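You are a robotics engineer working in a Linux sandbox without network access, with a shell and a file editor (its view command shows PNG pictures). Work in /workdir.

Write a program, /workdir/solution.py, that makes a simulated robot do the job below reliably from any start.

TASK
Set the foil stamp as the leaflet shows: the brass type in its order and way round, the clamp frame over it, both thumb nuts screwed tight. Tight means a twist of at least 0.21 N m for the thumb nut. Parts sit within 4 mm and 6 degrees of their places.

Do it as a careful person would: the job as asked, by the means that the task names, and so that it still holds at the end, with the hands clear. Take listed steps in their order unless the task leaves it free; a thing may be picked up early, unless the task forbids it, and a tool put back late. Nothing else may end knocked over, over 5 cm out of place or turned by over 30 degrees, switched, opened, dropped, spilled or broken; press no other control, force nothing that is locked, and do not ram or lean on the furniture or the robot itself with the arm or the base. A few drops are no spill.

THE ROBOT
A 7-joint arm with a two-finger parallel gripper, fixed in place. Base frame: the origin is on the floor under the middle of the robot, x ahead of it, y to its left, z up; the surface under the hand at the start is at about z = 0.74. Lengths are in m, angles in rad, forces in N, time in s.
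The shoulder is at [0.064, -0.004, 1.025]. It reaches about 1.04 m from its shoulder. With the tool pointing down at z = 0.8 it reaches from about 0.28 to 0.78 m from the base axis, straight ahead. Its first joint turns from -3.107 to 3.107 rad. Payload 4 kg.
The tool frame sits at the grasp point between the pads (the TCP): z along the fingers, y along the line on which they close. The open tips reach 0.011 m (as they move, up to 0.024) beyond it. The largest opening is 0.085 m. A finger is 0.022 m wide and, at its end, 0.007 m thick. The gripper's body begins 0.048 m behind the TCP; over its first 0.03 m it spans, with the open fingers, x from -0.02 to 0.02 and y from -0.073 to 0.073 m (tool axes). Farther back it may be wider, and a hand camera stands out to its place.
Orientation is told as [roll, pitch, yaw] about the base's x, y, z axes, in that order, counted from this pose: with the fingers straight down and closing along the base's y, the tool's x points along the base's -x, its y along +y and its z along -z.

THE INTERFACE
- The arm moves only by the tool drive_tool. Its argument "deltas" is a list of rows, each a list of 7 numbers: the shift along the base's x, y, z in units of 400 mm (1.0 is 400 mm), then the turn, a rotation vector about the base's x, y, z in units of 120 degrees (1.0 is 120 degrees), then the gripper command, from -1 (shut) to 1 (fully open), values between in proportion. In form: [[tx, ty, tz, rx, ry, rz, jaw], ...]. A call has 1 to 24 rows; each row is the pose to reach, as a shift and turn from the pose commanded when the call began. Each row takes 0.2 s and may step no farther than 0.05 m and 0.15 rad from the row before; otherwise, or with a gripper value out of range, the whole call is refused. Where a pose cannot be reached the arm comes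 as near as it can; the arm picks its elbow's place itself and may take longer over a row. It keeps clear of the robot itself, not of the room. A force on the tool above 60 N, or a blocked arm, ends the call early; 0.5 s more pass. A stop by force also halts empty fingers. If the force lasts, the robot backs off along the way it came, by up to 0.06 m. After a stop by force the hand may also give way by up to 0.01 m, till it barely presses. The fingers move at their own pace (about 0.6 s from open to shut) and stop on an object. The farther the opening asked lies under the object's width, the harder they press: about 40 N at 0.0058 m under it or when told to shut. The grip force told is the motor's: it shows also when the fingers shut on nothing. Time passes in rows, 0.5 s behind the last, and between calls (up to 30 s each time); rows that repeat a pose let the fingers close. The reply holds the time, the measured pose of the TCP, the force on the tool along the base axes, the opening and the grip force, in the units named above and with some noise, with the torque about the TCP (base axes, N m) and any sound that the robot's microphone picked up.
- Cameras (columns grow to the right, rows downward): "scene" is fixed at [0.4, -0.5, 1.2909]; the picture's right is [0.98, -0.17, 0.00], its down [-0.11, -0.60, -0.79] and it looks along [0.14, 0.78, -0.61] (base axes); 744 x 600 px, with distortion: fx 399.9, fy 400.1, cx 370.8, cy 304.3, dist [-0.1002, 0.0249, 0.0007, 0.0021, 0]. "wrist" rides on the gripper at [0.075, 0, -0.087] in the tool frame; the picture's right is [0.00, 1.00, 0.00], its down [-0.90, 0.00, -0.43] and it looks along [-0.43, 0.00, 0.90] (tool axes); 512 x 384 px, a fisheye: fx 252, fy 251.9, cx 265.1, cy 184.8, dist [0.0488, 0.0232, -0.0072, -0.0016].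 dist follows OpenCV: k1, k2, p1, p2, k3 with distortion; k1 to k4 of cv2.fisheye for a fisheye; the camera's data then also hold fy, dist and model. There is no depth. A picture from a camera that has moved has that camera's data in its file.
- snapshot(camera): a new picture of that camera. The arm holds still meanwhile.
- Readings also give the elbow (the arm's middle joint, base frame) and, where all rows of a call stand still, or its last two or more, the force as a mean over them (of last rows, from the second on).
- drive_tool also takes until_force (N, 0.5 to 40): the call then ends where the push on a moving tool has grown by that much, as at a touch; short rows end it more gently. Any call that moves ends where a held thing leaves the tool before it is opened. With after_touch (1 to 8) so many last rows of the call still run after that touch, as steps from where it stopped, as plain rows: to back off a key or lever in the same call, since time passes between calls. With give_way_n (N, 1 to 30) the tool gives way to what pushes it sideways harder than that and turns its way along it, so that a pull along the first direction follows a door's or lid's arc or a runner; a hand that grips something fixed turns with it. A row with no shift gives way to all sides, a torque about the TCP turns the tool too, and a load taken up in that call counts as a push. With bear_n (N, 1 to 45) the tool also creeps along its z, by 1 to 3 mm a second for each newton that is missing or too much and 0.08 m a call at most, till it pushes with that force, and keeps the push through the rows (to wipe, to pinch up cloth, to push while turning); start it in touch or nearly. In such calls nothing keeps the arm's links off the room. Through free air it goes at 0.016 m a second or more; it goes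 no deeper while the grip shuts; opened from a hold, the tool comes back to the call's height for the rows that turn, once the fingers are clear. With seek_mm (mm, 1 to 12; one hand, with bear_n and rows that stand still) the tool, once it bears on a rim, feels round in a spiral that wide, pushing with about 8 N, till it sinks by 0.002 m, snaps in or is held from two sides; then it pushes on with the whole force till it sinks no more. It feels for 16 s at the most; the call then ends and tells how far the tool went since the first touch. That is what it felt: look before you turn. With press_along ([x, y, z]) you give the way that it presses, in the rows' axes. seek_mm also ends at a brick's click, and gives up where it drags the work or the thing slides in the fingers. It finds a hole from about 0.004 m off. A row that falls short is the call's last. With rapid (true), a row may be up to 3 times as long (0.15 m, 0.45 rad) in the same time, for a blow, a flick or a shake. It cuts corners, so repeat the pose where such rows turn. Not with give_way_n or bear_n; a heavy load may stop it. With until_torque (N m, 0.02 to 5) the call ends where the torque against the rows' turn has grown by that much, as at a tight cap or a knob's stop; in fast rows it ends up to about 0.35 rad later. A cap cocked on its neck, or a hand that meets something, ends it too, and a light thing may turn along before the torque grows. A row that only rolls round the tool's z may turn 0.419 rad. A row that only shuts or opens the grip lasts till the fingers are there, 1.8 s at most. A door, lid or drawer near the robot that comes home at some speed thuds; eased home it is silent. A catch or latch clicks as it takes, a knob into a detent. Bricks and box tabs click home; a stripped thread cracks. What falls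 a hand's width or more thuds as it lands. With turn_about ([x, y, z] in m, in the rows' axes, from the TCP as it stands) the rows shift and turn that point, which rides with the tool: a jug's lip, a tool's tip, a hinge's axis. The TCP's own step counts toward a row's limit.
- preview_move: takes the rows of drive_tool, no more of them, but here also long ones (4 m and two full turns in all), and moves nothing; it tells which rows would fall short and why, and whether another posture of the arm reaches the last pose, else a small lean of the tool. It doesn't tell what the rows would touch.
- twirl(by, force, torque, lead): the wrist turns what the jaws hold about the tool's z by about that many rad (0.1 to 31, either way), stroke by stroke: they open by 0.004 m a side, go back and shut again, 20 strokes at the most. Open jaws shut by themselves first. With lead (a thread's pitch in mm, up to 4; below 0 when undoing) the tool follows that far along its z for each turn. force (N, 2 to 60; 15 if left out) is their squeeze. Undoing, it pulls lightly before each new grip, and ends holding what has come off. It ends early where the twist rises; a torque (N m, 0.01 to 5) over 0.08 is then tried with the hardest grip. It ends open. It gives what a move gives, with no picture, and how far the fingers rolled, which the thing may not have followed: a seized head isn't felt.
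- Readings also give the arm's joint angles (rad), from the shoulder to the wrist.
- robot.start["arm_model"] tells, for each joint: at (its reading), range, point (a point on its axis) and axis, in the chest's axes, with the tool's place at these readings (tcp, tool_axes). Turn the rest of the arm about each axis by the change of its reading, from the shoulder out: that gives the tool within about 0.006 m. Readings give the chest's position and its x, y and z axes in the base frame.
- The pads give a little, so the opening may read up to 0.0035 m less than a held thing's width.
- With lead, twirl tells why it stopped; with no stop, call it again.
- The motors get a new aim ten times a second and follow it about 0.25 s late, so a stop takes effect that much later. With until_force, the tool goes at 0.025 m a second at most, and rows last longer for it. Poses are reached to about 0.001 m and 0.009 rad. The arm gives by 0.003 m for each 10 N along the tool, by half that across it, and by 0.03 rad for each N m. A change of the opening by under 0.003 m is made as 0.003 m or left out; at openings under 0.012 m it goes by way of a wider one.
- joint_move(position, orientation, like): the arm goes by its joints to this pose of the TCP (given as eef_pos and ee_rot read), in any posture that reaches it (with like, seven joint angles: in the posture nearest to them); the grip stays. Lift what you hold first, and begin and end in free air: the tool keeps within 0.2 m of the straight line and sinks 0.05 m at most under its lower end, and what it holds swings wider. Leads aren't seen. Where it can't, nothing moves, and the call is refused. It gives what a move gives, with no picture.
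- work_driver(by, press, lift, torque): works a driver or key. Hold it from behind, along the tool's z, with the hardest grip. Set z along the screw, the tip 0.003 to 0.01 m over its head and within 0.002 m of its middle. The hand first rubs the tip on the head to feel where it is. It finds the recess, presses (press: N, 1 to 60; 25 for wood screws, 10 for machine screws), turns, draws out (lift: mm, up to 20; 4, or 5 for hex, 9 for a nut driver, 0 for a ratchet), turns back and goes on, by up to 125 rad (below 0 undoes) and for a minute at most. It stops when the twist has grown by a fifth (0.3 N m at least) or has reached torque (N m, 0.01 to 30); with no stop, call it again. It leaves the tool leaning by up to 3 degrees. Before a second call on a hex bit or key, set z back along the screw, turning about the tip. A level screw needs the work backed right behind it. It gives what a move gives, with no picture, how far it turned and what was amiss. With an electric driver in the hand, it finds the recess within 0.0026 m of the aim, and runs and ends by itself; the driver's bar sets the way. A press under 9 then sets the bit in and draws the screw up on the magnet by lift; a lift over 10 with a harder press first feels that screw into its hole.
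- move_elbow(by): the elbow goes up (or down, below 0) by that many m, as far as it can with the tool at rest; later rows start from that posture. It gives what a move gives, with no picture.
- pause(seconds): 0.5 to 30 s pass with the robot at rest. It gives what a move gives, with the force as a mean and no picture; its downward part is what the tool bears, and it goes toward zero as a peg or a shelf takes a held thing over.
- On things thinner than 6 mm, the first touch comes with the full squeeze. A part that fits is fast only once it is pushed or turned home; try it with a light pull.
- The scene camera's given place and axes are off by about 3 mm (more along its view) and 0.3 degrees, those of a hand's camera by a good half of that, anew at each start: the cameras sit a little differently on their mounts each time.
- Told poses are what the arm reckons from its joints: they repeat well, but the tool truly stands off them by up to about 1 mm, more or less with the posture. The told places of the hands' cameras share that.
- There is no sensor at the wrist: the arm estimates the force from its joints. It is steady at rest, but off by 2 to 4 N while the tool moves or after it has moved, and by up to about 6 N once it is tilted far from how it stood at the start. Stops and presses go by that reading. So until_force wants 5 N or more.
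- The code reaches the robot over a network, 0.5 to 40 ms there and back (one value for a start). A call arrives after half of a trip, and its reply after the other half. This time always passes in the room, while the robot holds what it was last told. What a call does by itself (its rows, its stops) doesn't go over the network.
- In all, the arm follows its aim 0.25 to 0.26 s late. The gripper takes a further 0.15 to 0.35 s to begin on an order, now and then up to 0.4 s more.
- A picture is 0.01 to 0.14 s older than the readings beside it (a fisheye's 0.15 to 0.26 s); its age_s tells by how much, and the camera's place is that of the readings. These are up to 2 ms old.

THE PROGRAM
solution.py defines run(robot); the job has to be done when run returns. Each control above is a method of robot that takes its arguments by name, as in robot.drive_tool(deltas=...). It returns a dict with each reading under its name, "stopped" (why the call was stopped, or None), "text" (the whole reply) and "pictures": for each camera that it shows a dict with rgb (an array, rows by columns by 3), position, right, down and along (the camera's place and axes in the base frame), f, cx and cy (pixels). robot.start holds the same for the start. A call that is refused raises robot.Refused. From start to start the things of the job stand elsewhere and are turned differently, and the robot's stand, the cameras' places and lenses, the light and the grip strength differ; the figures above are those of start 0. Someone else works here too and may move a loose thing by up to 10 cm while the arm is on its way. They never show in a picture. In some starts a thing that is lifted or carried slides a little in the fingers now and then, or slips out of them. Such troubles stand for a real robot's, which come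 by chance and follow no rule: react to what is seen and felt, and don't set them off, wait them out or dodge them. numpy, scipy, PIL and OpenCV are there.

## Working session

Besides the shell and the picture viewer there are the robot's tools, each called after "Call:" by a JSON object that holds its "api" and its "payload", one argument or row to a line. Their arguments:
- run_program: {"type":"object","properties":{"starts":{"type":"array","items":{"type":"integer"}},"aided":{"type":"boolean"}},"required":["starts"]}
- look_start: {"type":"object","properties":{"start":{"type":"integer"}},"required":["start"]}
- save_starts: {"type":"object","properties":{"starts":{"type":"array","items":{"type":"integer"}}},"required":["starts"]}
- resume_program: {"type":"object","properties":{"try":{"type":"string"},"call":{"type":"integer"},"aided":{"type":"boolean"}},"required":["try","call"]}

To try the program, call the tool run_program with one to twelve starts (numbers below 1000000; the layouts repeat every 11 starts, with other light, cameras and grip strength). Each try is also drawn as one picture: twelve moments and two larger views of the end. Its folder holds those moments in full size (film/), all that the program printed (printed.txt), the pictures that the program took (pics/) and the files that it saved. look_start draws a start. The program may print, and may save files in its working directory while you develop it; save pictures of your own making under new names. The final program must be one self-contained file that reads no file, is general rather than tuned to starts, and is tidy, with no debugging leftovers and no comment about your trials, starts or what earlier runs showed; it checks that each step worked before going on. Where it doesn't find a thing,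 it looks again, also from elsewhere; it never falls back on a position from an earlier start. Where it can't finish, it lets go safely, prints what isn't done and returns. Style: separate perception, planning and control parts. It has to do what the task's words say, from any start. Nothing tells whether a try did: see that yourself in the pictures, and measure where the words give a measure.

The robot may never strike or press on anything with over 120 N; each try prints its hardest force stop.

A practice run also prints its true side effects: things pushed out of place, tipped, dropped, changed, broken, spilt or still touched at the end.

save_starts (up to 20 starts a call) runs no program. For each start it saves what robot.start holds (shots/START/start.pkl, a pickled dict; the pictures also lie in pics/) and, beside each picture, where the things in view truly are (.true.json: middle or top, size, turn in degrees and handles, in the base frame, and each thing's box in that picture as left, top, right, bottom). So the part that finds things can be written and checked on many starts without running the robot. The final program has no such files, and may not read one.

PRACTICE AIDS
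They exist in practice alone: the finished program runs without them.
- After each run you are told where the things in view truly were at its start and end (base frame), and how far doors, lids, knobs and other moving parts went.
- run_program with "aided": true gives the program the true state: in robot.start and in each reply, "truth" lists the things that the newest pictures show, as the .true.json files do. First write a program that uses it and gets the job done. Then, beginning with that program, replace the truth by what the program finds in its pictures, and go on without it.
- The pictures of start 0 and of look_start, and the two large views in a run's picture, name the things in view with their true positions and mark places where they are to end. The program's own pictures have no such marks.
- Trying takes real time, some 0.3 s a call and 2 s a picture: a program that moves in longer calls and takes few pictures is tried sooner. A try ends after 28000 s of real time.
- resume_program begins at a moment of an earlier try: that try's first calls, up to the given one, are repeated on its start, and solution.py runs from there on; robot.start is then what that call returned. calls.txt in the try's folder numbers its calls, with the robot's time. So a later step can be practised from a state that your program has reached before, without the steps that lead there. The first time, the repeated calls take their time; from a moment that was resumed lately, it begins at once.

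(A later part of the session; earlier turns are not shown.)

```bash
cd /workdir && ls && wc -l src/* && cat src/40_finding.py
```

```text
__pycache__
dev
pics
py
runs
shots
solution.py
src
start0
  158 src/10_geometry.py
  196 src/20_models.py
  183 src/30_camera.py
  673 src/40_finding.py
  362 src/50_planning.py
  121 src/70_control.py
  332 src/80_job.py
   12 src/glyphs.txt
 2037 total
# ---- Finding things in a top view of the table -------------------------------------------------------

WORK_AREA = ((0.24, -0.68), (0.92, 0.68))


class TopView:
    """The pictures laid onto a level plane over the table, each point taken mostly from the steepest view."""

    def __init__(self, pictures, z, spacing=0.002, cover=()):
        eyes = np.array([picture.eye for picture in pictures])
        reach = 1.6 * (eyes[:, 2].max() - z)
        low, high = np.clip([eyes[:, :2].min(axis=0) - reach, eyes[:, :2].max(axis=0) + reach], *WORK_AREA)
        self.points, self.spacing = plane_grid(Pose((*(low + high) / 2, z)), *(high - low) / 2, spacing), spacing
        total, weights = np.zeros(self.points.shape), np.zeros(self.points.shape[:2])
        self.steepness = np.zeros_like(weights)
        for picture in pictures:
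            steep = unit(picture.eye - self.points)[..., 2]
            seen = steep > 0.5
            seen[seen] = picture.sees(self.points[seen], 0.005, cover)
            weight = steep[seen] ** 40
            total[seen] += picture.sample(picture.logs, self.points)[seen] * weight[:, None]
            weights[seen] += weight
            self.steepness = np.maximum(self.steepness, seen * steep)
        self.seen = weights > 0
        nearest = ndimage.distance_transform_edt(~self.seen, return_distances=False, return_indices=True)
        self.logs = (total / np.maximum(weights, 1e-30)[..., None])[tuple(nearest)]

    def at(self, image, points):
        index = np.round((np.asarray(points) - self.points[0, 0])[..., 1::-1] / self.spacing).astype(int)
        return image[tuple(np.clip(index, 0, np.array(image.shape[:2]) - 1).T)]

    def peaks(self, image, least, apart):
        """The local maxima of an image as points, the highest first."""
        found = (image == ndimage.maximum_filter(image, 7)) & (image > least)
        result = []
        for point in self.points[found][np.argsort(-image[found])]:
            if all(norm(point - other) > apart for other in result):
                result.append(point)
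        return result


def outline_matches(view, shape, z, count, dark=False):
    """Level poses at which the shape's outline meets edges that run its way, with the shape darker if `dark`."""
    gradient = sum(way * ndimage.gaussian_filter(view.logs, (0.7, 0.7, 0), order)
                   for way, order in ((1, (0, 1, 0)), (1j, (1, 0, 0))))
    edges, power = (gradient[..., 2], 1) if dark else ((gradient ** 2).sum(axis=2), 2)
    edges = edges / (np.abs(edges) + 0.06 ** power) * ndimage.binary_erosion(view.seen, iterations=2)
    size = [fft.next_fast_len(side + 20) for side in edges.shape]
    spectrum = fft.fft2(ndimage.gaussian_filter(edges, 0.8).astype(np.complex64), size)
    best, best_yaw = np.zeros(edges.shape), np.zeros(edges.shape)
    for yaw in np.arange(0, np.pi, 2 * view.spacing / np.abs(shape.points).max()):
        pose, template = flat_pose((0, 0, 0), yaw), np.zeros(size, np.complex64)
        index = np.round(pose(shape.points)[:, 1::-1] / view.spacing).astype(int)
        template[tuple(index.T)] = (pose(shape.tangents) @ (-1j, 1, 0)) ** power
        score = fft.ifft2(spectrum * fft.fft2(template).conj()).real[:len(best), :best.shape[1]]
        best_yaw[score > best], best = yaw, np.maximum(best, score)
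    return [flat_pose((*p[:2], z), view.at(best_yaw, p)) for p in view.peaks(best, 0, 0.008)[:count]]


def colour_at(pictures, points):
    """Logarithms of the colour at points, from each picture that sees them."""
    return np.vstack([np.zeros((0, 3))] + [one.sample(one.logs, points[None])[0, one.sees(points)] for one in pictures])


def find_mat(pictures):
    poses = [refine(MAT, pose, pictures, (10, 6, 3), ON_PLANE)
             for pose in outline_matches(TopView(pictures, MAT_Z, 0.005), MAT, MAT_Z, 3)]
    support, pose = best_of((edge_support(MAT, pose, pictures, blur=3), pose) for pose in poses)
    if support < 0.4:
        return None
    return Thing("mat", MAT, pose if pose.R[:, 1] @ pose.p > 0 else pose.stepped(HALF_TURN), True)


def redness(pose, pictures, x, y, z, half_length, percentile=50):
    """A percentile of red over blue along a line that runs with the pose's x axis; NaN where it is not seen."""
    logs = colour_at(pictures, pose(line((x - half_length, y, z), (x + half_length, y, z), 0.003)[0]))
    return np.percentile(logs @ (1, 0, -1), percentile) if len(logs) else np.nan


def stripe_strength(pose, pictures):
    """How much redder the middle of the holder's -y side is than its top."""
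    side = [redness(pose, pictures, 0, y, 0.006, 0.04, 85) for y in np.arange(-0.037, -0.023, 0.002)]
    return np.nan_to_num(np.max(side) - redness(pose, pictures, 0, -0.015, HOLDER_SIZE[2], 0.04))


def holder_contrast(pose, pictures):
    """How much less blue the holder is than the mat beside it, at the end where that shows least."""
    ends = [redness(pose, pictures, x, y, HOLDER_SIZE[2], 0.01) for x in (-0.124, 0.124) for y in (-0.012, 0.012)]
    return np.nan_to_num(np.min(ends) - np.min([redness(pose, pictures, 0, y, 0, 0.14) for y in (-0.05, 0.05)]))


def find_holder(pictures):
    found = []
    for pose in outline_matches(TopView(pictures, MAT_Z + HOLDER_SIZE[2], 0.003), HOLDER, MAT_Z, 8):
        pose = refine(HOLDER, pose, pictures, (5, 3, 2), ON_PLANE)
        stripe, pose = best_of((stripe_strength(one, pictures), one) for one in (pose, pose.stepped(HALF_TURN)))
        if stripe > 0.12:
            found.append((edge_support(HOLDER, pose, pictures, blur=1.5) + 2 * holder_contrast(pose, pictures), pose))
    quality, pose = best_of(found)
    return Thing("holder", HOLDER, pose) if quality > 0.4 else None


def find_pushed_holder(pictures, before, types):
    """The pose of the holder, with the types set in it, after it may have been pushed from where it was."""
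    shape, view = holder_with(types), TopView(pictures, MAT_Z + HOLDER_SIZE[2], 0.003)
    starts = [nearest_way_round(pose, before) for pose in outline_matches(view, HOLDER, MAT_Z, 8)
              if norm(pose.p - before.p) < 0.12]
    fits = [refine_around(shape, start, pictures, (-0.006, 0, 0.006), ON_PLANE) for start in [before] + starts]
    return best_of(fits)[1]


def frame_contrast(pose, pictures):
    """How surely the frame is darker than what lies beside it and in its window, from -1 to 1, at its weakest part."""
    ends, bars = np.arange(0.090, 0.132, 0.006), np.arange(0, 0.078, 0.006)
    pairs = [[((x, 0.019), (x, 0.038)) for x in ends], [((x, 0.019), (x, 0.038)) for x in bars],
             [((0.131, y), (0.149, y)) for y in (0.008, 0.013, 0.018)]]
    scores = []
    for part, signs in itertools.product(pairs, itertools.product((1, -1), repeat=2)):
        on, beside = (pose(np.c_[points * signs, [FRAME_SIZE[2]] * len(points)]) for points in np.swapaxes(part, 0, 1))
        blues = [one.sample(one.logs[..., 2], np.array([on, beside])) for one in pictures]
        steps = [(blue[1] - blue[0])[one.sees(on) & one.sees(beside)] for blue, one in zip(blues, pictures)]
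        if sum(map(len, steps)):
            scores.append(np.clip(np.concatenate(steps) / 0.25, -1, 1).mean())
    return float(np.mean(sorted(scores)[:4])) if scores else 0.0


def fit_frame(pictures, rough):
    """Quality and pose of the frame near a rough, level pose, which its shadow may have drawn aside."""
    _, level = refine_around(FRAME, rough, pictures, np.linspace(-0.01, 0.01, 5), LEVEL)
    tipped = [refine(FRAME, level @ Pose(Y * y, turn(X * roll)), pictures, (6, 4, 3, 2, 1.5))
              for roll, y in itertools.product((0, -0.4, 0.4), (0, -0.005, 0.005))]
    support, pose = best_of((edge_support(FRAME, pose, pictures) - 0.05 * (pose is not level), pose)
                            for pose in [level] + tipped if pose is level or pose.tilt > 0.03)
    return support + frame_contrast(pose, pictures), pose


def find_frame(pictures):
    """The frame on its rests or the mat, else on the holder or on top of the types."""
    roughs = (rough for z in MAT_Z + np.array([0.006, 0.018, 0.032])
              for rough in outline_matches(TopView(pictures, z + FRAME_SIZE[2], 0.003), FRAME, z, 2, dark=True))
    quality, pose = 0.7, None
    for rough in roughs:
        quality, pose = best_of([(quality, pose), fit_frame(pictures, rough)])
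        if quality > 1.15:
            break
    return pose and Thing("frame", FRAME, pose, quality > 0.85 and edge_support(FRAME, pose, pictures) > 0.55)


# ---- The small parts ---------------------------------------------------------------------------------

def is_brass(logs):
    return logs[..., 1] - logs[..., 2] > 0.17


def brass_spots(view):
    """The middles of patches of brass that are about as large as a type."""
    brass = is_brass(view.logs) & view.seen
    labels, _ = ndimage.label(brass)
    brass &= (np.bincount(labels.ravel()) * view.spacing ** 2 < 0.005)[labels]
    brass = ndimage.binary_closing(brass, iterations=round(0.008 / view.spacing))
    return view.peaks(ndimage.gaussian_filter(brass * 1.0, 0.008 / view.spacing), 0.5, 0.022)


def hole_contrast(logs, spacing):
    """How much darker each spot of a top view is than an even, grey ring round it."""
    grey = ndimage.gaussian_filter(logs.mean(axis=2), 0.0012 / spacing)
    ring = np.array([np.roll(grey, np.round(heading(TAU * i / 10)[:2] * 0.008 / spacing).astype(int), (0, 1))
                     for i in range(10)])
    colourless = ndimage.uniform_filter(is_brass(logs) * 1.0, round(0.014 / spacing)) < 0.3
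    return (ring.min(axis=0) - grey - 0.5 * np.ptp(ring, axis=0)) * colourless


def nut_spots(pictures):
    """Where dark holes show in the pictures, each with its contrast, the clearest first."""
    holes = []
    for picture in pictures:
        view = TopView([picture], MAT_Z + NUT_HEIGHT - 0.004)
        contrast = hole_contrast(view.logs, view.spacing) * (view.steepness > 0.68)
        holes += [(view.at(contrast, spot), spot) for spot in view.peaks(contrast, 0.1, 0.022)]
    return sorted(holes, key=lambda hole: -hole[0])


def odd_spots(view):
    """Small patches that differ in colour from their surroundings, the clearest first."""
    levels = np.clip(view.logs * 45, 0, 255).astype(np.uint8)
    difference = norm(view.logs - cv2.medianBlur(levels, 2 * round(0.022 / view.spacing) + 1) / 45) * view.seen
    return view.peaks(ndimage.gaussian_filter(difference, 0.004 / view.spacing), 0.25, 0.03)


def best_views(pictures, point, count=3):
    """The pictures that show the surroundings of a point best."""
    ring = point + np.array([heading(TAU * i / 8) * 0.013 for i in range(8)])
    clear = [picture for picture in pictures if picture.sees(ring, 0).all() and unit(picture.eye - point)[2] > 0.55]
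    return sorted(clear, key=lambda picture: norm(picture.eye - point) / unit(picture.eye - point)[2])[:count]


@cache
def letter_template(letter):
    face = plane_grid(Pose(), TYPE_WIDTH[letter] / 2 - 0.001, BODY_LENGTH / 2, 0.001)
    return glyph_covers(letter, face.reshape(-1, 3)[:, :2]).reshape(face.shape[:2]).astype(np.float32)


def read_letter(pictures, spot, letters):
    """Guesses at the letter that faces upward near a spot, the best first: score, letter and the type's pose."""
    guesses = dict.fromkeys(letters, (-1.0, None, None))
    for lift, yaw in itertools.product((0, 0.004, 0.008, 0.016, 0.022, 0.031, 0.04), np.radians(np.arange(0, 360, 10))):
        grid = plane_grid(flat_pose((*spot[:2], TABLE_Z + lift + TYPE_HEIGHT), yaw), 0.027, 0.027, 0.001)
        images = [picture.sample(picture.grey, grid) for picture in pictures]
        for letter in letters:
            template = letter_template(letter)
            score = sum(cv2.matchTemplate(image, template, cv2.TM_CCOEFF_NORMED) for image in images) / len(images)
            _, peak, _, (column, row) = cv2.minMaxLoc(score)
            if peak > guesses[letter][0]:
                face = grid[row + len(template) // 2, column + template.shape[1] // 2]
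                guesses[letter] = peak, letter, flat_pose(face - Z * TYPE_HEIGHT, yaw)
    return sorted(guesses.values(), key=lambda guess: -guess[0])


def letter_match(letter, pose, pictures, if_hidden=0.0):
    """The correlation between a letter and what the pictures show on the face of a type at this pose."""
    template = letter_template(letter)
    grid = plane_grid(pose @ Pose(Z * TYPE_HEIGHT), template.shape[1] // 2 * 0.001, len(template) // 2 * 0.001, 0.001)
    scores = []
    for picture in pictures:
        seen = picture.sees(grid.reshape(-1, 3), 0)
        if seen.mean() > 0.6 and unit(pose.local(picture.eye) - Z * TYPE_HEIGHT)[2] > 0.5:
            scores.append(np.corrcoef(picture.sample(picture.grey, grid).ravel()[seen], template.ravel()[seen])[0, 1])
    return float(np.mean(scores)) if scores else if_hidden


def resting(shape, rotation, spot, z):
    """The pose in which a shape with this rotation lies on a level surface with its middle over a spot."""
    return Pose(np.r_[spot[:2] - (rotation @ shape.centre)[:2], z - (shape.hull @ rotation[2]).min()], rotation)


def silhouette(shape, pose, picture):
    drawn = np.zeros(picture.grey.shape, np.uint8)
    for one in shape.boxes:
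        corners = picture.project(pose(list(itertools.product(*one.T))))
        cv2.fillConvexPoly(drawn, cv2.convexHull(np.round(8 * corners).astype(np.int32)), 1, shift=3)
    return drawn


class BrassPatch:
    """The patch of brass round a spot in a picture, leaving out what shows of the things that cover."""

    def __init__(self, picture, spot, cover):
        covered = sum((silhouette(thing.shape, thing.pose, picture) for thing in cover), np.zeros(picture.grey.shape))
        self.picture, self.clear = picture, ~ndimage.binary_dilation(covered, iterations=3)
        labels, _ = ndimage.label(is_brass(picture.logs) & self.clear)
        columns, rows = picture.project(plane_grid(Pose(spot), 0.012, 0.012, 0.002)).astype(int).reshape(-1, 2).T
        near = labels[rows.clip(0, len(labels) - 1), columns.clip(0, labels.shape[1] - 1)]
        self.mask = (labels == max(np.bincount(near, near > 0).argmax(), 1)).astype(np.uint8)

    def overlap(self, shape, pose):
        """Intersection over union of the patch and a shape's silhouette."""
        drawn = silhouette(shape, pose, self.picture) & self.clear
        return np.count_nonzero(drawn & self.mask) / max(np.count_nonzero(drawn | self.mask), 1)


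@dataclass
class Ground:
    """The height of the surface at a spot, whether nothing is near that a part could lean on, and the parts fitted."""
    z: float
    even: bool
    fitted: list


def leaning(pose, height, angles):
    """The pose itself, and tipped to all sides about the point at this height on its axis."""
< truncated lines 290-404 >
...ts axes.

    One picture hardly tells how far away a part is. So the first one only tells where across the pads it was
    gripped, and later ones how far it has slid down them, unless any other movement explains a picture far better.
    """

    def __init__(self, thing, hold, width):
        self.thing, self.hold, self.width = thing, hold, width
        self.seen = False

    def fit(self, picture, slack, across=0.0, down=0.0, swing=0.0):
        """Support and pose of a fit. Its slack and the movement that it starts from are in the pads' axes."""
        shape, pads = self.thing.shape, self.hold @ Pose(Z * 0.018)
        start = picture.tool @ Pose((across, 0, 0.018 + down), turn(Y * swing)) @ pads.inverse()
        pose = refine(shape, start, [picture], (5, 3, 2, 1.5), slack, axes=pads)
        return edge_support(shape, pose, [picture]), pose

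    def update(self, picture):
        """Follow the part in a picture. Returns it as it is now, or None if it does not show."""
        swing = 0.05 if self.thing.shape is FRAME else 1e-5
        if self.seen:
            support, pose = best_of(self.fit(picture, (1e-6, 0.003, 0.005, 1e-5, swing, 0.01), down=down)
                                    for down in (0, 0.003, 0.006))
        else:
            support, pose = self.fit(picture, (0.003, 0.003, 1e-6, 1e-5, 1e-5, 0.01))
        if support < 0.6:
            starts = itertools.product((-0.006, -0.003, 0, 0.003, 0.006), (0, 0.005), (-0.3, -0.1, 0.1, 0.3))
            fits = [self.fit(picture, (0.002, 0.0003, 0.002, 0.004, 0.05, 0.004), *start) for start in starts]
            support, pose = max(fits + [(support, pose)], key=lambda fit: fit[0] + 0.15 * (fit[1] is pose))
        if support < 0.35:
            return None
        self.hold, self.seen = pose.inverse() @ picture.tool, True
        return Thing(self.thing.name, self.thing.shape, pose)


# ---- What is known of the table ----------------------------------------------------------------------

class Scene:
    """The mat and the holder, the parts that lie about, and the parts fitted, by their poses on the holder."""

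    def __init__(self):
        self.mat, self.holder = Thing("mat", MAT, Pose()), Thing("holder", HOLDER, Pose())
        self.loose, self.fitted, self.frame_rests = [], [], []
        self.frame_home = None

    def fitted_at(self, holder_pose):
        return [Thing(part.name, part.shape, holder_pose @ part.pose) for part in self.fitted]

    @property
    def fitted_things(self):
        return self.fitted_at(self.holder.pose)

    @property
    def things(self):
        return [self.mat, self.holder] + self.frame_rests + self.frames + self.small_parts + self.fitted_things

    @property
    def unset_letters(self):
        return [letter for letter in WORD if not self.has(letter)]

    def has(self, name):
        return any(part.name == name for part in self.fitted)

    def nut_on(self, stud):
        return next((part for part in self.fitted if part.name == "nut" and part.pose.p[0] * stud > 0), None)

    def beyond_mat(self, point):
        """How far a point lies outside the mat's outline, below zero on the mat."""
        return (np.abs(self.mat.pose.local(point)[..., :2]) - np.array(MAT_SIZE[:2]) / 2).max(axis=-1)

    def ground(self, point):
        beyond = self.beyond_mat(point)
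        near = any(thing.covers(point, 0.026) for thing in [self.holder] + self.frame_rests + self.frames)
        return Ground(MAT_Z if beyond < 0 else TABLE_Z, not near and not -0.006 < beyond < 0.028, self.fitted_things)

    @property
    def frames(self):
        return [thing for thing in self.loose if thing.name == "frame"]

    @property
    def small_parts(self):
        """The loose types and nuts, without the spots in which repeated looks showed none."""
        return [thing for thing in self.loose if thing.name != "frame" and (thing.sure or thing.looks < 3)]

    def likeliest(self, name):
        """The loose part that is most likely the one with this name."""
        known = [thing for thing in self.loose if thing.name == name and (thing.sure or thing.looks < 3)]
        if known or name not in WORD:
            return min(known, key=lambda thing: (not thing.sure, thing.looks), default=None)
        unread = [thing for thing in self.small_parts if thing.name == "brass" or thing.name in WORD and not thing.sure]
        return min(unread, key=lambda thing: (thing.name != "brass", not thing.sure, thing.looks), default=None)

    def in_the_way(self):
        """A loose part that lies on the holder."""
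        lying = [thing for thing in self.frames if self.holder.covers(thing.pose(FRAME.hull), 0).any()]
        lying += [thing for thing in self.small_parts[::-1] if self.holder.covers(thing.centre, 0.002)]
        return next(iter(lying), None)

    def neighbours(self, thing):
        """The other small parts that the hand might meet at a thing, the nearest first."""
        def distance(other):
            return norm((thing.pose(thing.shape.hull) - other.centre)[:, :2]).min()

        near = [other for other in self.small_parts if other is not thing and distance(other) < 0.06]
        return sorted(near, key=distance)

    # ---- Reading pictures ----------------------------------------------------------------------------

    def find_fixtures(self, pictures):
        mat, holder = find_mat(pictures), find_holder(pictures)
        if mat is None or holder is None:
            return False
        self.mat.pose, self.holder.pose = mat.pose, holder.pose
        return True

    def calibrate(self, camera, pictures):
        """Fit camera and bare holder to close pictures. Its edges and the pocket's look alike, so shifts are tried."""
        end = (HOLDER_SIZE[0] - POCKET_LENGTH) / 2
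        starts = [self.holder.pose @ Pose((x, y, 0)) for x in (-end, 0, end) for y in (-0.005, 0, 0.005)]
        support, (correction, pose) = best_of(calibrate(camera, HOLDER, start, pictures) for start in starts)
        self.holder.pose, self.holder.sure = pose, support > 0.72
        camera.correction = correction if self.holder.sure else Pose()
        return self.holder.sure

    def find_frame(self, pictures):
        self.loose = [thing for thing in self.loose if thing.name != "frame"]
        frame = None if self.has("frame") else find_frame(pictures)
        if frame is None:
            return
        self.loose.append(frame)
        if self.frame_home is None and frame.sure:
            self.frame_home = frame.pose
            self.frame_rests = [Thing("rest", REST, frame.pose @ Pose(X * x)) for x in (-REST_X, REST_X)]

    def is_taken(self, spot, radius, skip=None):
        """Whether a type or nut other than the one to skip is known near a spot."""
        return any(thing is not skip and thing.name != "frame" and norm((thing.centre - spot)[:2]) < radius
                   for thing in self.loose + self.fitted_things)

    def could_be_new(self, kind, spot):
        """Whether a spot lies in the work area and is not explained by something already known."""
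        if self.beyond_mat(spot) > 0.24 or self.mat.pose.local(spot)[1] > MAT_SIZE[1] / 2 + 0.02:
            return False
        holed = [thing for thing in self.things if thing.name in ("frame", "holder") and kind == "nut"]
        if any(norm(np.abs(thing.pose.local(spot)[:2]) - (STUD_X, 0)) < 0.012 for thing in holed):
            return False
        return not self.is_taken(spot, 0.021) and (kind == "nut" or bool(self.unset_letters))

    def update(self, pictures):
        """Forget the small parts that the pictures show to be gone, and note those that are new."""
        view = TopView(pictures, MAT_Z + TYPE_HEIGHT / 2, cover=self.fitted_things)
        spots = [("brass", spot) for spot in brass_spots(view)]
        spots += [("nut", spot) for contrast, spot in nut_spots(pictures)
                  if contrast > 0.45 or not self.holder.covers(spot, 0.015)]
        in_sight = ndimage.minimum_filter(view.steepness, 15, mode="constant") > 0.78

        def is_gone(thing):
            if thing.name == "frame" or thing.name == "nut" and thing.is_on_side or not view.at(in_sight, thing.centre):
                return False
            return not any((kind == "nut") == (thing.name == "nut") and norm((spot - thing.centre)[:2]) < 0.016
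                           for kind, spot in spots)

        self.loose = [thing for thing in self.loose if not is_gone(thing)]
        for kind, spot in spots:
            views = best_views(pictures, spot, 1)
            if views and self.could_be_new(kind, spot):
                self.loose.append(self.first_guess(kind, spot, views))

    def note_odd_spots(self, pictures):
        """A nut on its rim shows no hole from above, so a few patches that nothing else explains count as such."""
        def is_unexplained(spot):
            at_corner = norm(np.abs(self.mat.pose.local(spot)[:2]) - MAT.size[:2] / 2) < 0.016
            on_fixture = any(thing.covers(spot, 0.008) for thing in [self.holder] + self.frame_rests + self.frames)
            return self.could_be_new("nut", spot) and not at_corner and not on_fixture

        spots = odd_spots(TopView(pictures, MAT_Z + NUT_RADIUS))
        self.loose += [Thing("nut", NUT, resting(NUT, turn(X * np.pi / 2), spot, self.ground(spot).z), looks=1)
                       for spot in list(filter(is_unexplained, spots))[:3]]

    def first_guess(self, kind, spot, pictures):
        standing = Pose((*spot[:2], self.ground(spot).z))
        if kind == "nut":
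            return Thing("nut", NUT, standing)
        score, letter, pose = read_letter(pictures, spot, self.unset_letters)[0]
        if score < 0.65:
            return Thing("brass", BLANKS["heart"], standing)
        return Thing(letter, TYPES[letter], Pose(standing.p + (pose.p - spot) * (0.5, 0.5, 0), pose.R))

    def inspect(self, target, pictures):
        """Fit a loose part, and the small parts round it, to close pictures of it."""
        if not pictures:
            target.looks += 1
            return
        if target.name == "frame":
            self.find_frame(pictures)
            for frame in self.frames:
                frame.looks = target.looks + 1
            return
        self.update(pictures)
        near = [thing for thing in self.small_parts if norm((thing.centre - target.centre)[:2]) < 0.065]
        target.looks += 1
        for thing in near:
            views = best_views(pictures, thing.centre, 4)
            if len(views) < 2:
                continue
            if thing.name == "nut":
                fit = fit_nut(views, thing.centre, self.ground(thing.centre))
            else:
                fit = fit_type(views, thing.centre, self.unset_letters or WORD, self.ground(thing.centre))
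            thing.name, thing.sure = fit.name, fit.sure
            if fit.sure:
                thing.shape, thing.pose = fit.shape, fit.pose
                if self.is_taken(fit.centre, 0.012, thing):
                    self.loose.remove(thing)

    def confirm(self, thing, picture):
        """Check and refine a loose part's pose from just above it. Less is asked once it was seen there twice."""
        slack = ON_PLANE if thing.pose.tilt < 0.01 else (0.0005, 0.0005, 0.0005, 0.01, 0.01, 0.01)
        pose, strict = refine(thing.shape, thing.pose, [picture], (4, 3, 2, 1.5), slack), thing.looks < 2
        thing.sure = edge_support(thing.shape, pose, [picture]) > (0.55 if strict else 0.4)
        if thing.sure and strict and thing.name in WORD:
            thing.sure = letter_match(thing.name, pose, [picture], if_hidden=1.0) > 0.5
        if thing.sure and strict and thing.name == "frame":
            thing.sure = frame_contrast(pose, [picture]) > 0.3
        if thing.sure:
            thing.pose = pose
        return thing.sure

    def fit_holder(self, start, pictures, held=()):
        """Support and pose of the holder near a pose."""
        cover = [*held, *self.frames, *self.small_parts, *self.fitted_at(start)]
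        pose = refine(HOLDER, start, pictures, (5, 3, 2, 1.5), ON_PLANE, cover)
        return edge_support(HOLDER, pose, pictures, cover), pose

    def track_holder(self, pictures, held=()):
        """Follow the holder's movements. Tells whether it was seen."""
        before = self.holder.pose
        support, pose = self.fit_holder(before, pictures, held)
        if held:
            # A held part hides most of the few edges that tell the holder's place along the row.
            along = before.local(pose.p)[0]
            pose = pose @ Pose(X * (np.clip(along, -0.0004, 0.0004) - along))
        elif support < 0.8:
            types = [part for part in self.fitted if part.name in WORD]
            support, pose = self.fit_holder(find_pushed_holder(pictures, before, types), pictures)
        self.holder.sure = support > 0.6
        if self.holder.sure:
            self.holder.pose = pose
        return self.holder.sure

    def add_fitted(self, thing, place):
        self.loose.remove(thing)
        self.fitted.append(Thing(thing.name, thing.shape, place))

    def take_back(self, parts):
        """Count parts as loose again."""
        self.fitted = [part for part in self.fitted if part not in parts]
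        self.loose += [Thing(part.name, part.shape, self.holder.pose @ part.pose) for part in parts]

    def measure_fitted(self, part, pictures):
        """Whether a type or the frame sits in its place."""
        others = self.fitted_things
        expected = others.pop(self.fitted.index(part)).pose
        slack = ALONG_ROW if len(pictures) > 1 else ON_PLANE
        pose = refine(part.shape, expected, pictures, (4, 3, 2, 1.5), slack, others)
        if part.name == "frame":
            seen = edge_support(FRAME, pose, pictures, others) > 0.6
        else:
            seen, expected = letter_match(part.name, pose, pictures) > 0.7, self.holder.pose @ type_place(part.name)
        step = expected.step_to(pose)
        if not seen or norm(step[:3]) > (0.0032 if part.name == WORD[-1] else 0.0025) or norm(step[3:]) > 0.08:
            return False
        part.pose = flat_pose((*self.holder.pose.local(pose.p)[:2], part.pose.p[2]), part.pose.yaw)
        return True

    def measure_nut(self, stud, pictures):
        """Whether the nut on a stud is down on the frame. If it is not on the stud at all, it counts as loose."""
        nut = self.nut_on(stud)
        poses = [refine(NUT, self.holder.pose @ Pose((stud, 0, z)), pictures, (4, 3, 2, 1.5), LEVEL)
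                 for z in np.arange(NUT_SEAT, STUD_TOP, 0.003)]
        support, pose = best_of((edge_support(NUT, pose, pictures), pose) for pose in poses)
        x, y, z = self.holder.pose.local(pose.p)
        if support < 0.35 or np.hypot(x - stud, y) > 0.003 or z > NUT_START + 0.002:
            self.take_back([nut])
            return False
        nut.pose = Pose((stud, 0, max(z, NUT_SEAT)))
        return z < NUT_SEAT + 0.0015
```

```bash
cd /workdir && cat src/80_job.py
```

```text
# ======================================================================================================
# The job
# ======================================================================================================

MOST_MISHAPS = 16
TRIAL_OFFSETS = [Z * 0] + [0.0013 * heading(TAU * i / 8) for i in (4, 0, 2, 6, 1, 5, 3, 7)]


class Job:
    """Always does the next thing that is missing, so that after a mishap it can look again and carry on."""

    def __init__(self, robot):
        self.arm = Arm(robot)
        self.scene = Scene()
        self.planner = Planner(self.arm.kinematics, self.arm.camera, self.scene)
        self.surveys = itertools.cycle(SURVEYS)
        self.held = None
        self.open_studs = [STUD_X, -STUD_X]

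    def missing(self):
        """What is still to do, in order, as pairs of a description and the step that does it."""
        steps = [(f"type {letter} is not set", partial(self.set_type, letter)) for letter in self.scene.unset_letters]
        steps += [] if self.scene.has("frame") else [("the clamp frame is not on", self.set_frame)]
        return steps + [("a thumb nut is not tight", partial(self.set_nut, stud)) for stud in self.open_studs]

    def run(self):
        for _ in range(MOST_MISHAPS):
            try:
                self.take_stock()
                while self.missing():
                    self.missing()[0][1]()
                print("The stamp is set and both thumb nuts are tight.")
                break
            except Mishap as mishap:
                print(f"Trouble: {mishap}.")
        for last_step in (self.free_hand, self.free_hand, partial(self.arm.rise, 0.95)):
            with suppress(Mishap):
                last_step()
        for description, _ in self.missing():
            print(f"Not done: {description}.")

    def take_stock(self):
        """At the start and after a mishap: get the hand free, and make sure of the holder and of what is on it."""
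        scene = self.scene
        self.free_hand()
        self.arm.opening = MAX_OPENING
        if not scene.holder.sure or not scene.track_holder(self.pictures_from(self.planner.row_views())):
            self.find_holder()
        self.check_row()

    # ---- Looking -------------------------------------------------------------------------------------

    def pictures_from(self, tools):
        pictures = []
        for tool in tools:
            self.arm.travel(tool)
            pictures.append(self.arm.picture())
        return pictures

    def look_at(self, point, distance=0.15, skew=0.0):
        return self.pictures_from(self.planner.views(point, distance, skew, self.arm.joints))

    def survey(self):
        """Pictures of the whole table, each time from other places."""
        tools = next(self.surveys)
        self.arm.opening = MAX_OPENING
        self.arm.unfold(tools[0])
        return self.pictures_from(tools)

    def find_holder(self):
        """Find the holder and note what lies about. While it is bare, the camera is calibrated on it."""
        overview, bare = self.survey(), not self.scene.fitted
        if bare and not self.scene.find_fixtures(overview):
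            raise Mishap("the mat or the holder is not to be seen")
        close = self.pictures_from(self.planner.holder_views())
        if bare and not self.scene.calibrate(self.arm.camera, close):
            raise Mishap("the camera could not be calibrated on the holder")
        self.scene.find_frame(overview + close)
        if not self.scene.track_holder(close):
            raise Mishap("the holder does not look as expected")
        self.scene.update(overview + close)

    def search(self, name):
        """Look over the whole table anew for a part that is missing."""
        self.scene.loose.clear()
        pictures = self.survey()
        self.scene.find_frame(pictures)
        self.scene.update(pictures)
        if name == "nut":
            self.scene.note_odd_spots(pictures)

    def examine(self, thing):
        """Take close pictures of a loose part, and fit it and its neighbours to them."""
        self.arm.opening = MAX_OPENING
        self.scene.inspect(thing, self.look_at(thing.centre, 0.2 if thing.name == "frame" else 0.15,
                                               0.4 * np.sin(2 * thing.looks)))

    # ---- Taking up and putting down ------------------------------------------------------------------

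    def clear_holder(self):
        """Take off what lies loose on the holder."""
        for _ in range(24):
            thing = self.scene.in_the_way()
            if thing is None:
                return
            self.restage(thing)
        raise Mishap("a part lies in the way on the holder")

    def fetch(self, name):
        """Take up a part, held so that it can go straight to its place."""
        for _ in range(16):
            self.clear_holder()
            thing = self.scene.likeliest(name)
            if thing is None:
                self.search(name)
            elif not thing.sure:
                self.examine(thing)
            else:
                grasp = self.planner.direct_grasp(thing) if thing.name == name else None
                if grasp is None:
                    self.restage(thing)
                elif self.pick(thing, grasp):
                    return
        raise Mishap(f"the part '{name}' was not found or not taken up")

    def pick(self, thing, grasp):
        """Check from just above that the part still lies there, grip it and lift it."""
        arm = self.arm
        arm.opening = grasp.opening
        arm.travel(back_off(thing.pose @ grasp.hold, HOVER))
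        if not self.scene.confirm(thing, arm.picture()) or not self.planner.merit(grasp, thing.pose, thing):
            return False
        tool = thing.pose @ grasp.hold
        arm.line(back_off(tool, 0.028))
        arm.line(tool, until_force=8)
        thing.sure, thing.looks = False, 0
        if norm(arm.pose.p - tool.p) > 0.0025:
            arm.line(back_off(tool, HOVER))
            raise Mishap("the fingers touched something on their way to a part")
        arm.set_opening(0)
        if abs(arm.gap - grasp.width) > 0.003:
            arm.set_opening(grasp.opening)
            arm.line(back_off(tool, HOVER))
            raise Mishap("the fingers did not close on the part as expected")
        self.scene.loose.remove(thing)
        self.held = grasp.taken(thing, tool.local(arm.pose.p))
        self.look_in_hand()
        arm.shift(Z * 0.012, 0.006)
        self.check_grip()
        return True

    def check_grip(self):
        if abs(self.arm.gap - self.held.width) > 0.004:
            raise Mishap("the part has left the fingers")

    def look_in_hand(self):
        """Update how the part sits in the fingers. Returns the picture and the part as it is now."""
        self.check_grip()
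        picture = self.arm.picture()
        part = self.held.update(picture)
        if part is None:
            raise Mishap("the part does not show in the fingers as expected")
        return picture, part

    def drop_claim(self, pose):
        """Count the held part as loose again, at this pose, until a picture tells more."""
        thing, self.held = self.held.thing, None
        thing.pose = pose
        self.scene.loose.append(thing)
        return thing

    def let_go(self, play=0.008):
        opening = self.held.width + play
        thing = self.drop_claim(self.arm.pose @ self.held.hold.inverse())
        self.arm.set_opening(opening)
        self.arm.line(back_off(self.arm.pose, 0.032), 0.012)
        return thing

    def put_down(self, rest):
        self.arm.travel((rest @ self.held.hold).shifted(Z * 0.02), 0.03)
        with suppress(Mishap):
            self.look_in_hand()
        self.check_grip()
        self.arm.lower(rest @ self.held.hold)
        self.let_go(PLAY)

    def restage(self, thing):
        """Move a part to a free place on the mat, upright if possible, or move a neighbour that is in the way."""
        for one in [thing] + self.scene.neighbours(thing):
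            if not one.sure:
                return self.examine(one)
            plan = self.planner.restaging(one)
            if plan is not None:
                grasp, rest = plan
                return self.put_down(rest) if self.pick(one, grasp) else None
        thing.sure = False
        raise Mishap("there is no safe way to grip a part")

    def free_hand(self):
        """After a mishap: put down what is still held, or note where it was lost."""
        if self.held is None:
            return
        self.arm.set_opening(0)
        if abs(self.arm.gap - self.held.width) < 0.008:
            self.held.width = self.arm.gap
            self.put_down(self.planner.spare_place(self.held, self.arm.pose.p))
        else:
            self.drop_claim(resting(self.held.thing.shape, self.held.thing.pose.R, self.arm.pose.p, MAT_Z))
            self.arm.rise()

    # ---- Fitting the parts ---------------------------------------------------------------------------

    def tool_for(self, place):
        """The tool's pose when the held part is at a place on the holder."""
        return self.scene.holder.pose @ place @ self.held.hold

    def sight_holder(self):
        """One picture tells how the part sits in the fingers and where the holder is."""
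        picture, part = self.look_in_hand()
        if not self.scene.track_holder([picture], [part]):
            raise Mishap("the holder is not where it was")

    def line_up(self, place, height):
        self.arm.settle(self.tool_for(place).shifted(Z * height), self.scene.holder.pose.R @ (-0.004, 0, 0.006))

    def sink(self, place, height, tolerance):
        """Lower the held part from this height into its place. If it lands on a rim, lift it and try close by."""
        for offset in TRIAL_OFFSETS:
            spot = place @ Pose(offset)
            self.line_up(spot, height)
            if self.arm.lower(self.tool_for(spot)) > tolerance:
                # It also stops short if it has slid down in the fingers.
                self.look_in_hand()
            self.check_grip()
            short = self.arm.pose.p[2] - self.tool_for(spot).p[2]
            if short <= tolerance:
                return
            self.arm.shift(Z * max(height - short, 0.003), 0.006)
        self.arm.rise()
        raise Mishap(f"the part '{self.held.thing.name}' does not go into its place")

    def set_type(self, letter):
        arm, scene = self.arm, self.scene
        self.fetch(letter)
        entry, place = self.planner.entry(letter), type_place(letter)
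        arm.travel(self.tool_for(entry).shifted(Z * 0.028), 0.03)
        for height in (0.026, 0.007):
            self.sight_holder()
            if not self.planner.can_place(self.tool_for(entry), self.held):
                raise Mishap("the type has slid too far in the fingers")
            if height > 0.02:
                self.line_up(entry, height)
                if not arm.line(self.tool_for(entry).shifted(Z * 0.008), 0.004, until_force=6):
                    raise Mishap("the type touched something above the holder")
        self.sink(entry, 0.007, 0.0025)
        if letter != WORD[-1]:
            arm.shift(Z * 0.0015)
            arm.shift(scene.holder.pose.R @ (place.p - entry.p + 0.0015 * X), 0.001, until_force=5)
        thing = self.let_go()
        scene.add_fitted(thing, place)
        self.verify([arm.picture()], scene.fitted[-1:])

    def set_frame(self):
        arm, scene = self.arm, self.scene
        self.check_row()
        self.fetch("frame")
        place = self.planner.frame_place(self.held)
        arm.travel(self.tool_for(place.shifted((0, -0.055, 0.026))), 0.02)
        self.sight_holder()
        arm.travel(self.tool_for(place).shifted(Z * 0.026), 0.02)
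        self.look_in_hand()
        self.sink(self.planner.frame_place(self.held), 0.021, 0.004)
        scene.add_fitted(self.let_go(), flat_pose(Z * HOLDER_SIZE[2], place.yaw))
        self.verify(self.pictures_from(self.planner.row_views()), scene.fitted[-1:])

    def set_nut(self, stud):
        arm, scene = self.arm, self.scene
        if scene.nut_on(stud) is None:
            self.fetch("nut")
            place = self.planner.nut_place(stud, self.held)
            arm.travel(self.tool_for(place).shifted(Z * 0.022), 0.03)
            self.sight_holder()
            self.sink(place, 0.008, 0.002)
            scene.add_fitted(self.drop_claim(scene.holder.pose @ place), place)
        else:
            arm.opening = 2 * NUT_RADIUS + 0.014
            grip = self.planner.nut_grip(stud)
            arm.travel(grip.shifted(Z * HOVER))
            arm.line(grip, 0.008, until_force=8)
        reached = self.screw_down(stud)
        arm.rise()
        pictures = self.look_at(scene.holder.pose((stud, 0, STUD_TOP)))
        self.verify(pictures, [])
        if not scene.measure_nut(stud, pictures) or not reached:
            self.open_studs.reverse()
            raise Mishap("the thumb nut is not down tight")
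        self.open_studs.remove(stud)

    def screw_down(self, stud):
        """Run the nut down, nip it up with the hardest grip, and tell whether it then stands the twist asked for."""
        arm, nut = self.arm, self.scene.nut_on(stud)
        for _ in range(6):
            rolled, stopped = arm.twirl(13.5 if nut.pose.p[2] > NUT_SEAT else 4, 1.1 * TIGHT_TWIST, squeeze=25)
            nut.pose = Pose((stud, 0, max(NUT_SEAT, nut.pose.p[2] - rolled / TAU * THREAD_PITCH)))
            arm.line(self.planner.nut_regrip(stud, arm.pose), 0.008, until_force=8)
            if stopped or nut.pose.p[2] == NUT_SEAT:
                arm.twirl(1, 2 * TIGHT_TWIST)
                rolled, stopped = arm.twirl(1, 1.1 * TIGHT_TWIST)
                if stopped and rolled < 0.4:
                    return True
        return False

    def check_row(self):
        """Clear the holder of loose parts, and check the types as long as the frame does not hold them."""
        self.clear_holder()
        if self.scene.fitted and not self.scene.has("frame"):
            self.verify(self.pictures_from(self.planner.row_views()), self.scene.fitted)

    def verify(self, pictures, parts):
        """Check that fitted parts sit in their places. If one does not, it and all fitted after it count as loose."""
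        scene = self.scene
        if not scene.track_holder(pictures):
            raise Mishap("the holder is not where it was")
        for part in parts:
            if not scene.measure_fitted(part, pictures):
                if not scene.measure_fitted(part, self.look_at(scene.holder.pose(part.centre), 0.17)):
                    scene.take_back(scene.fitted[scene.fitted.index(part):])
                    raise Mishap(f"the part '{part.name}' does not sit in its place")


def run(robot):
    Job(robot).run()
```

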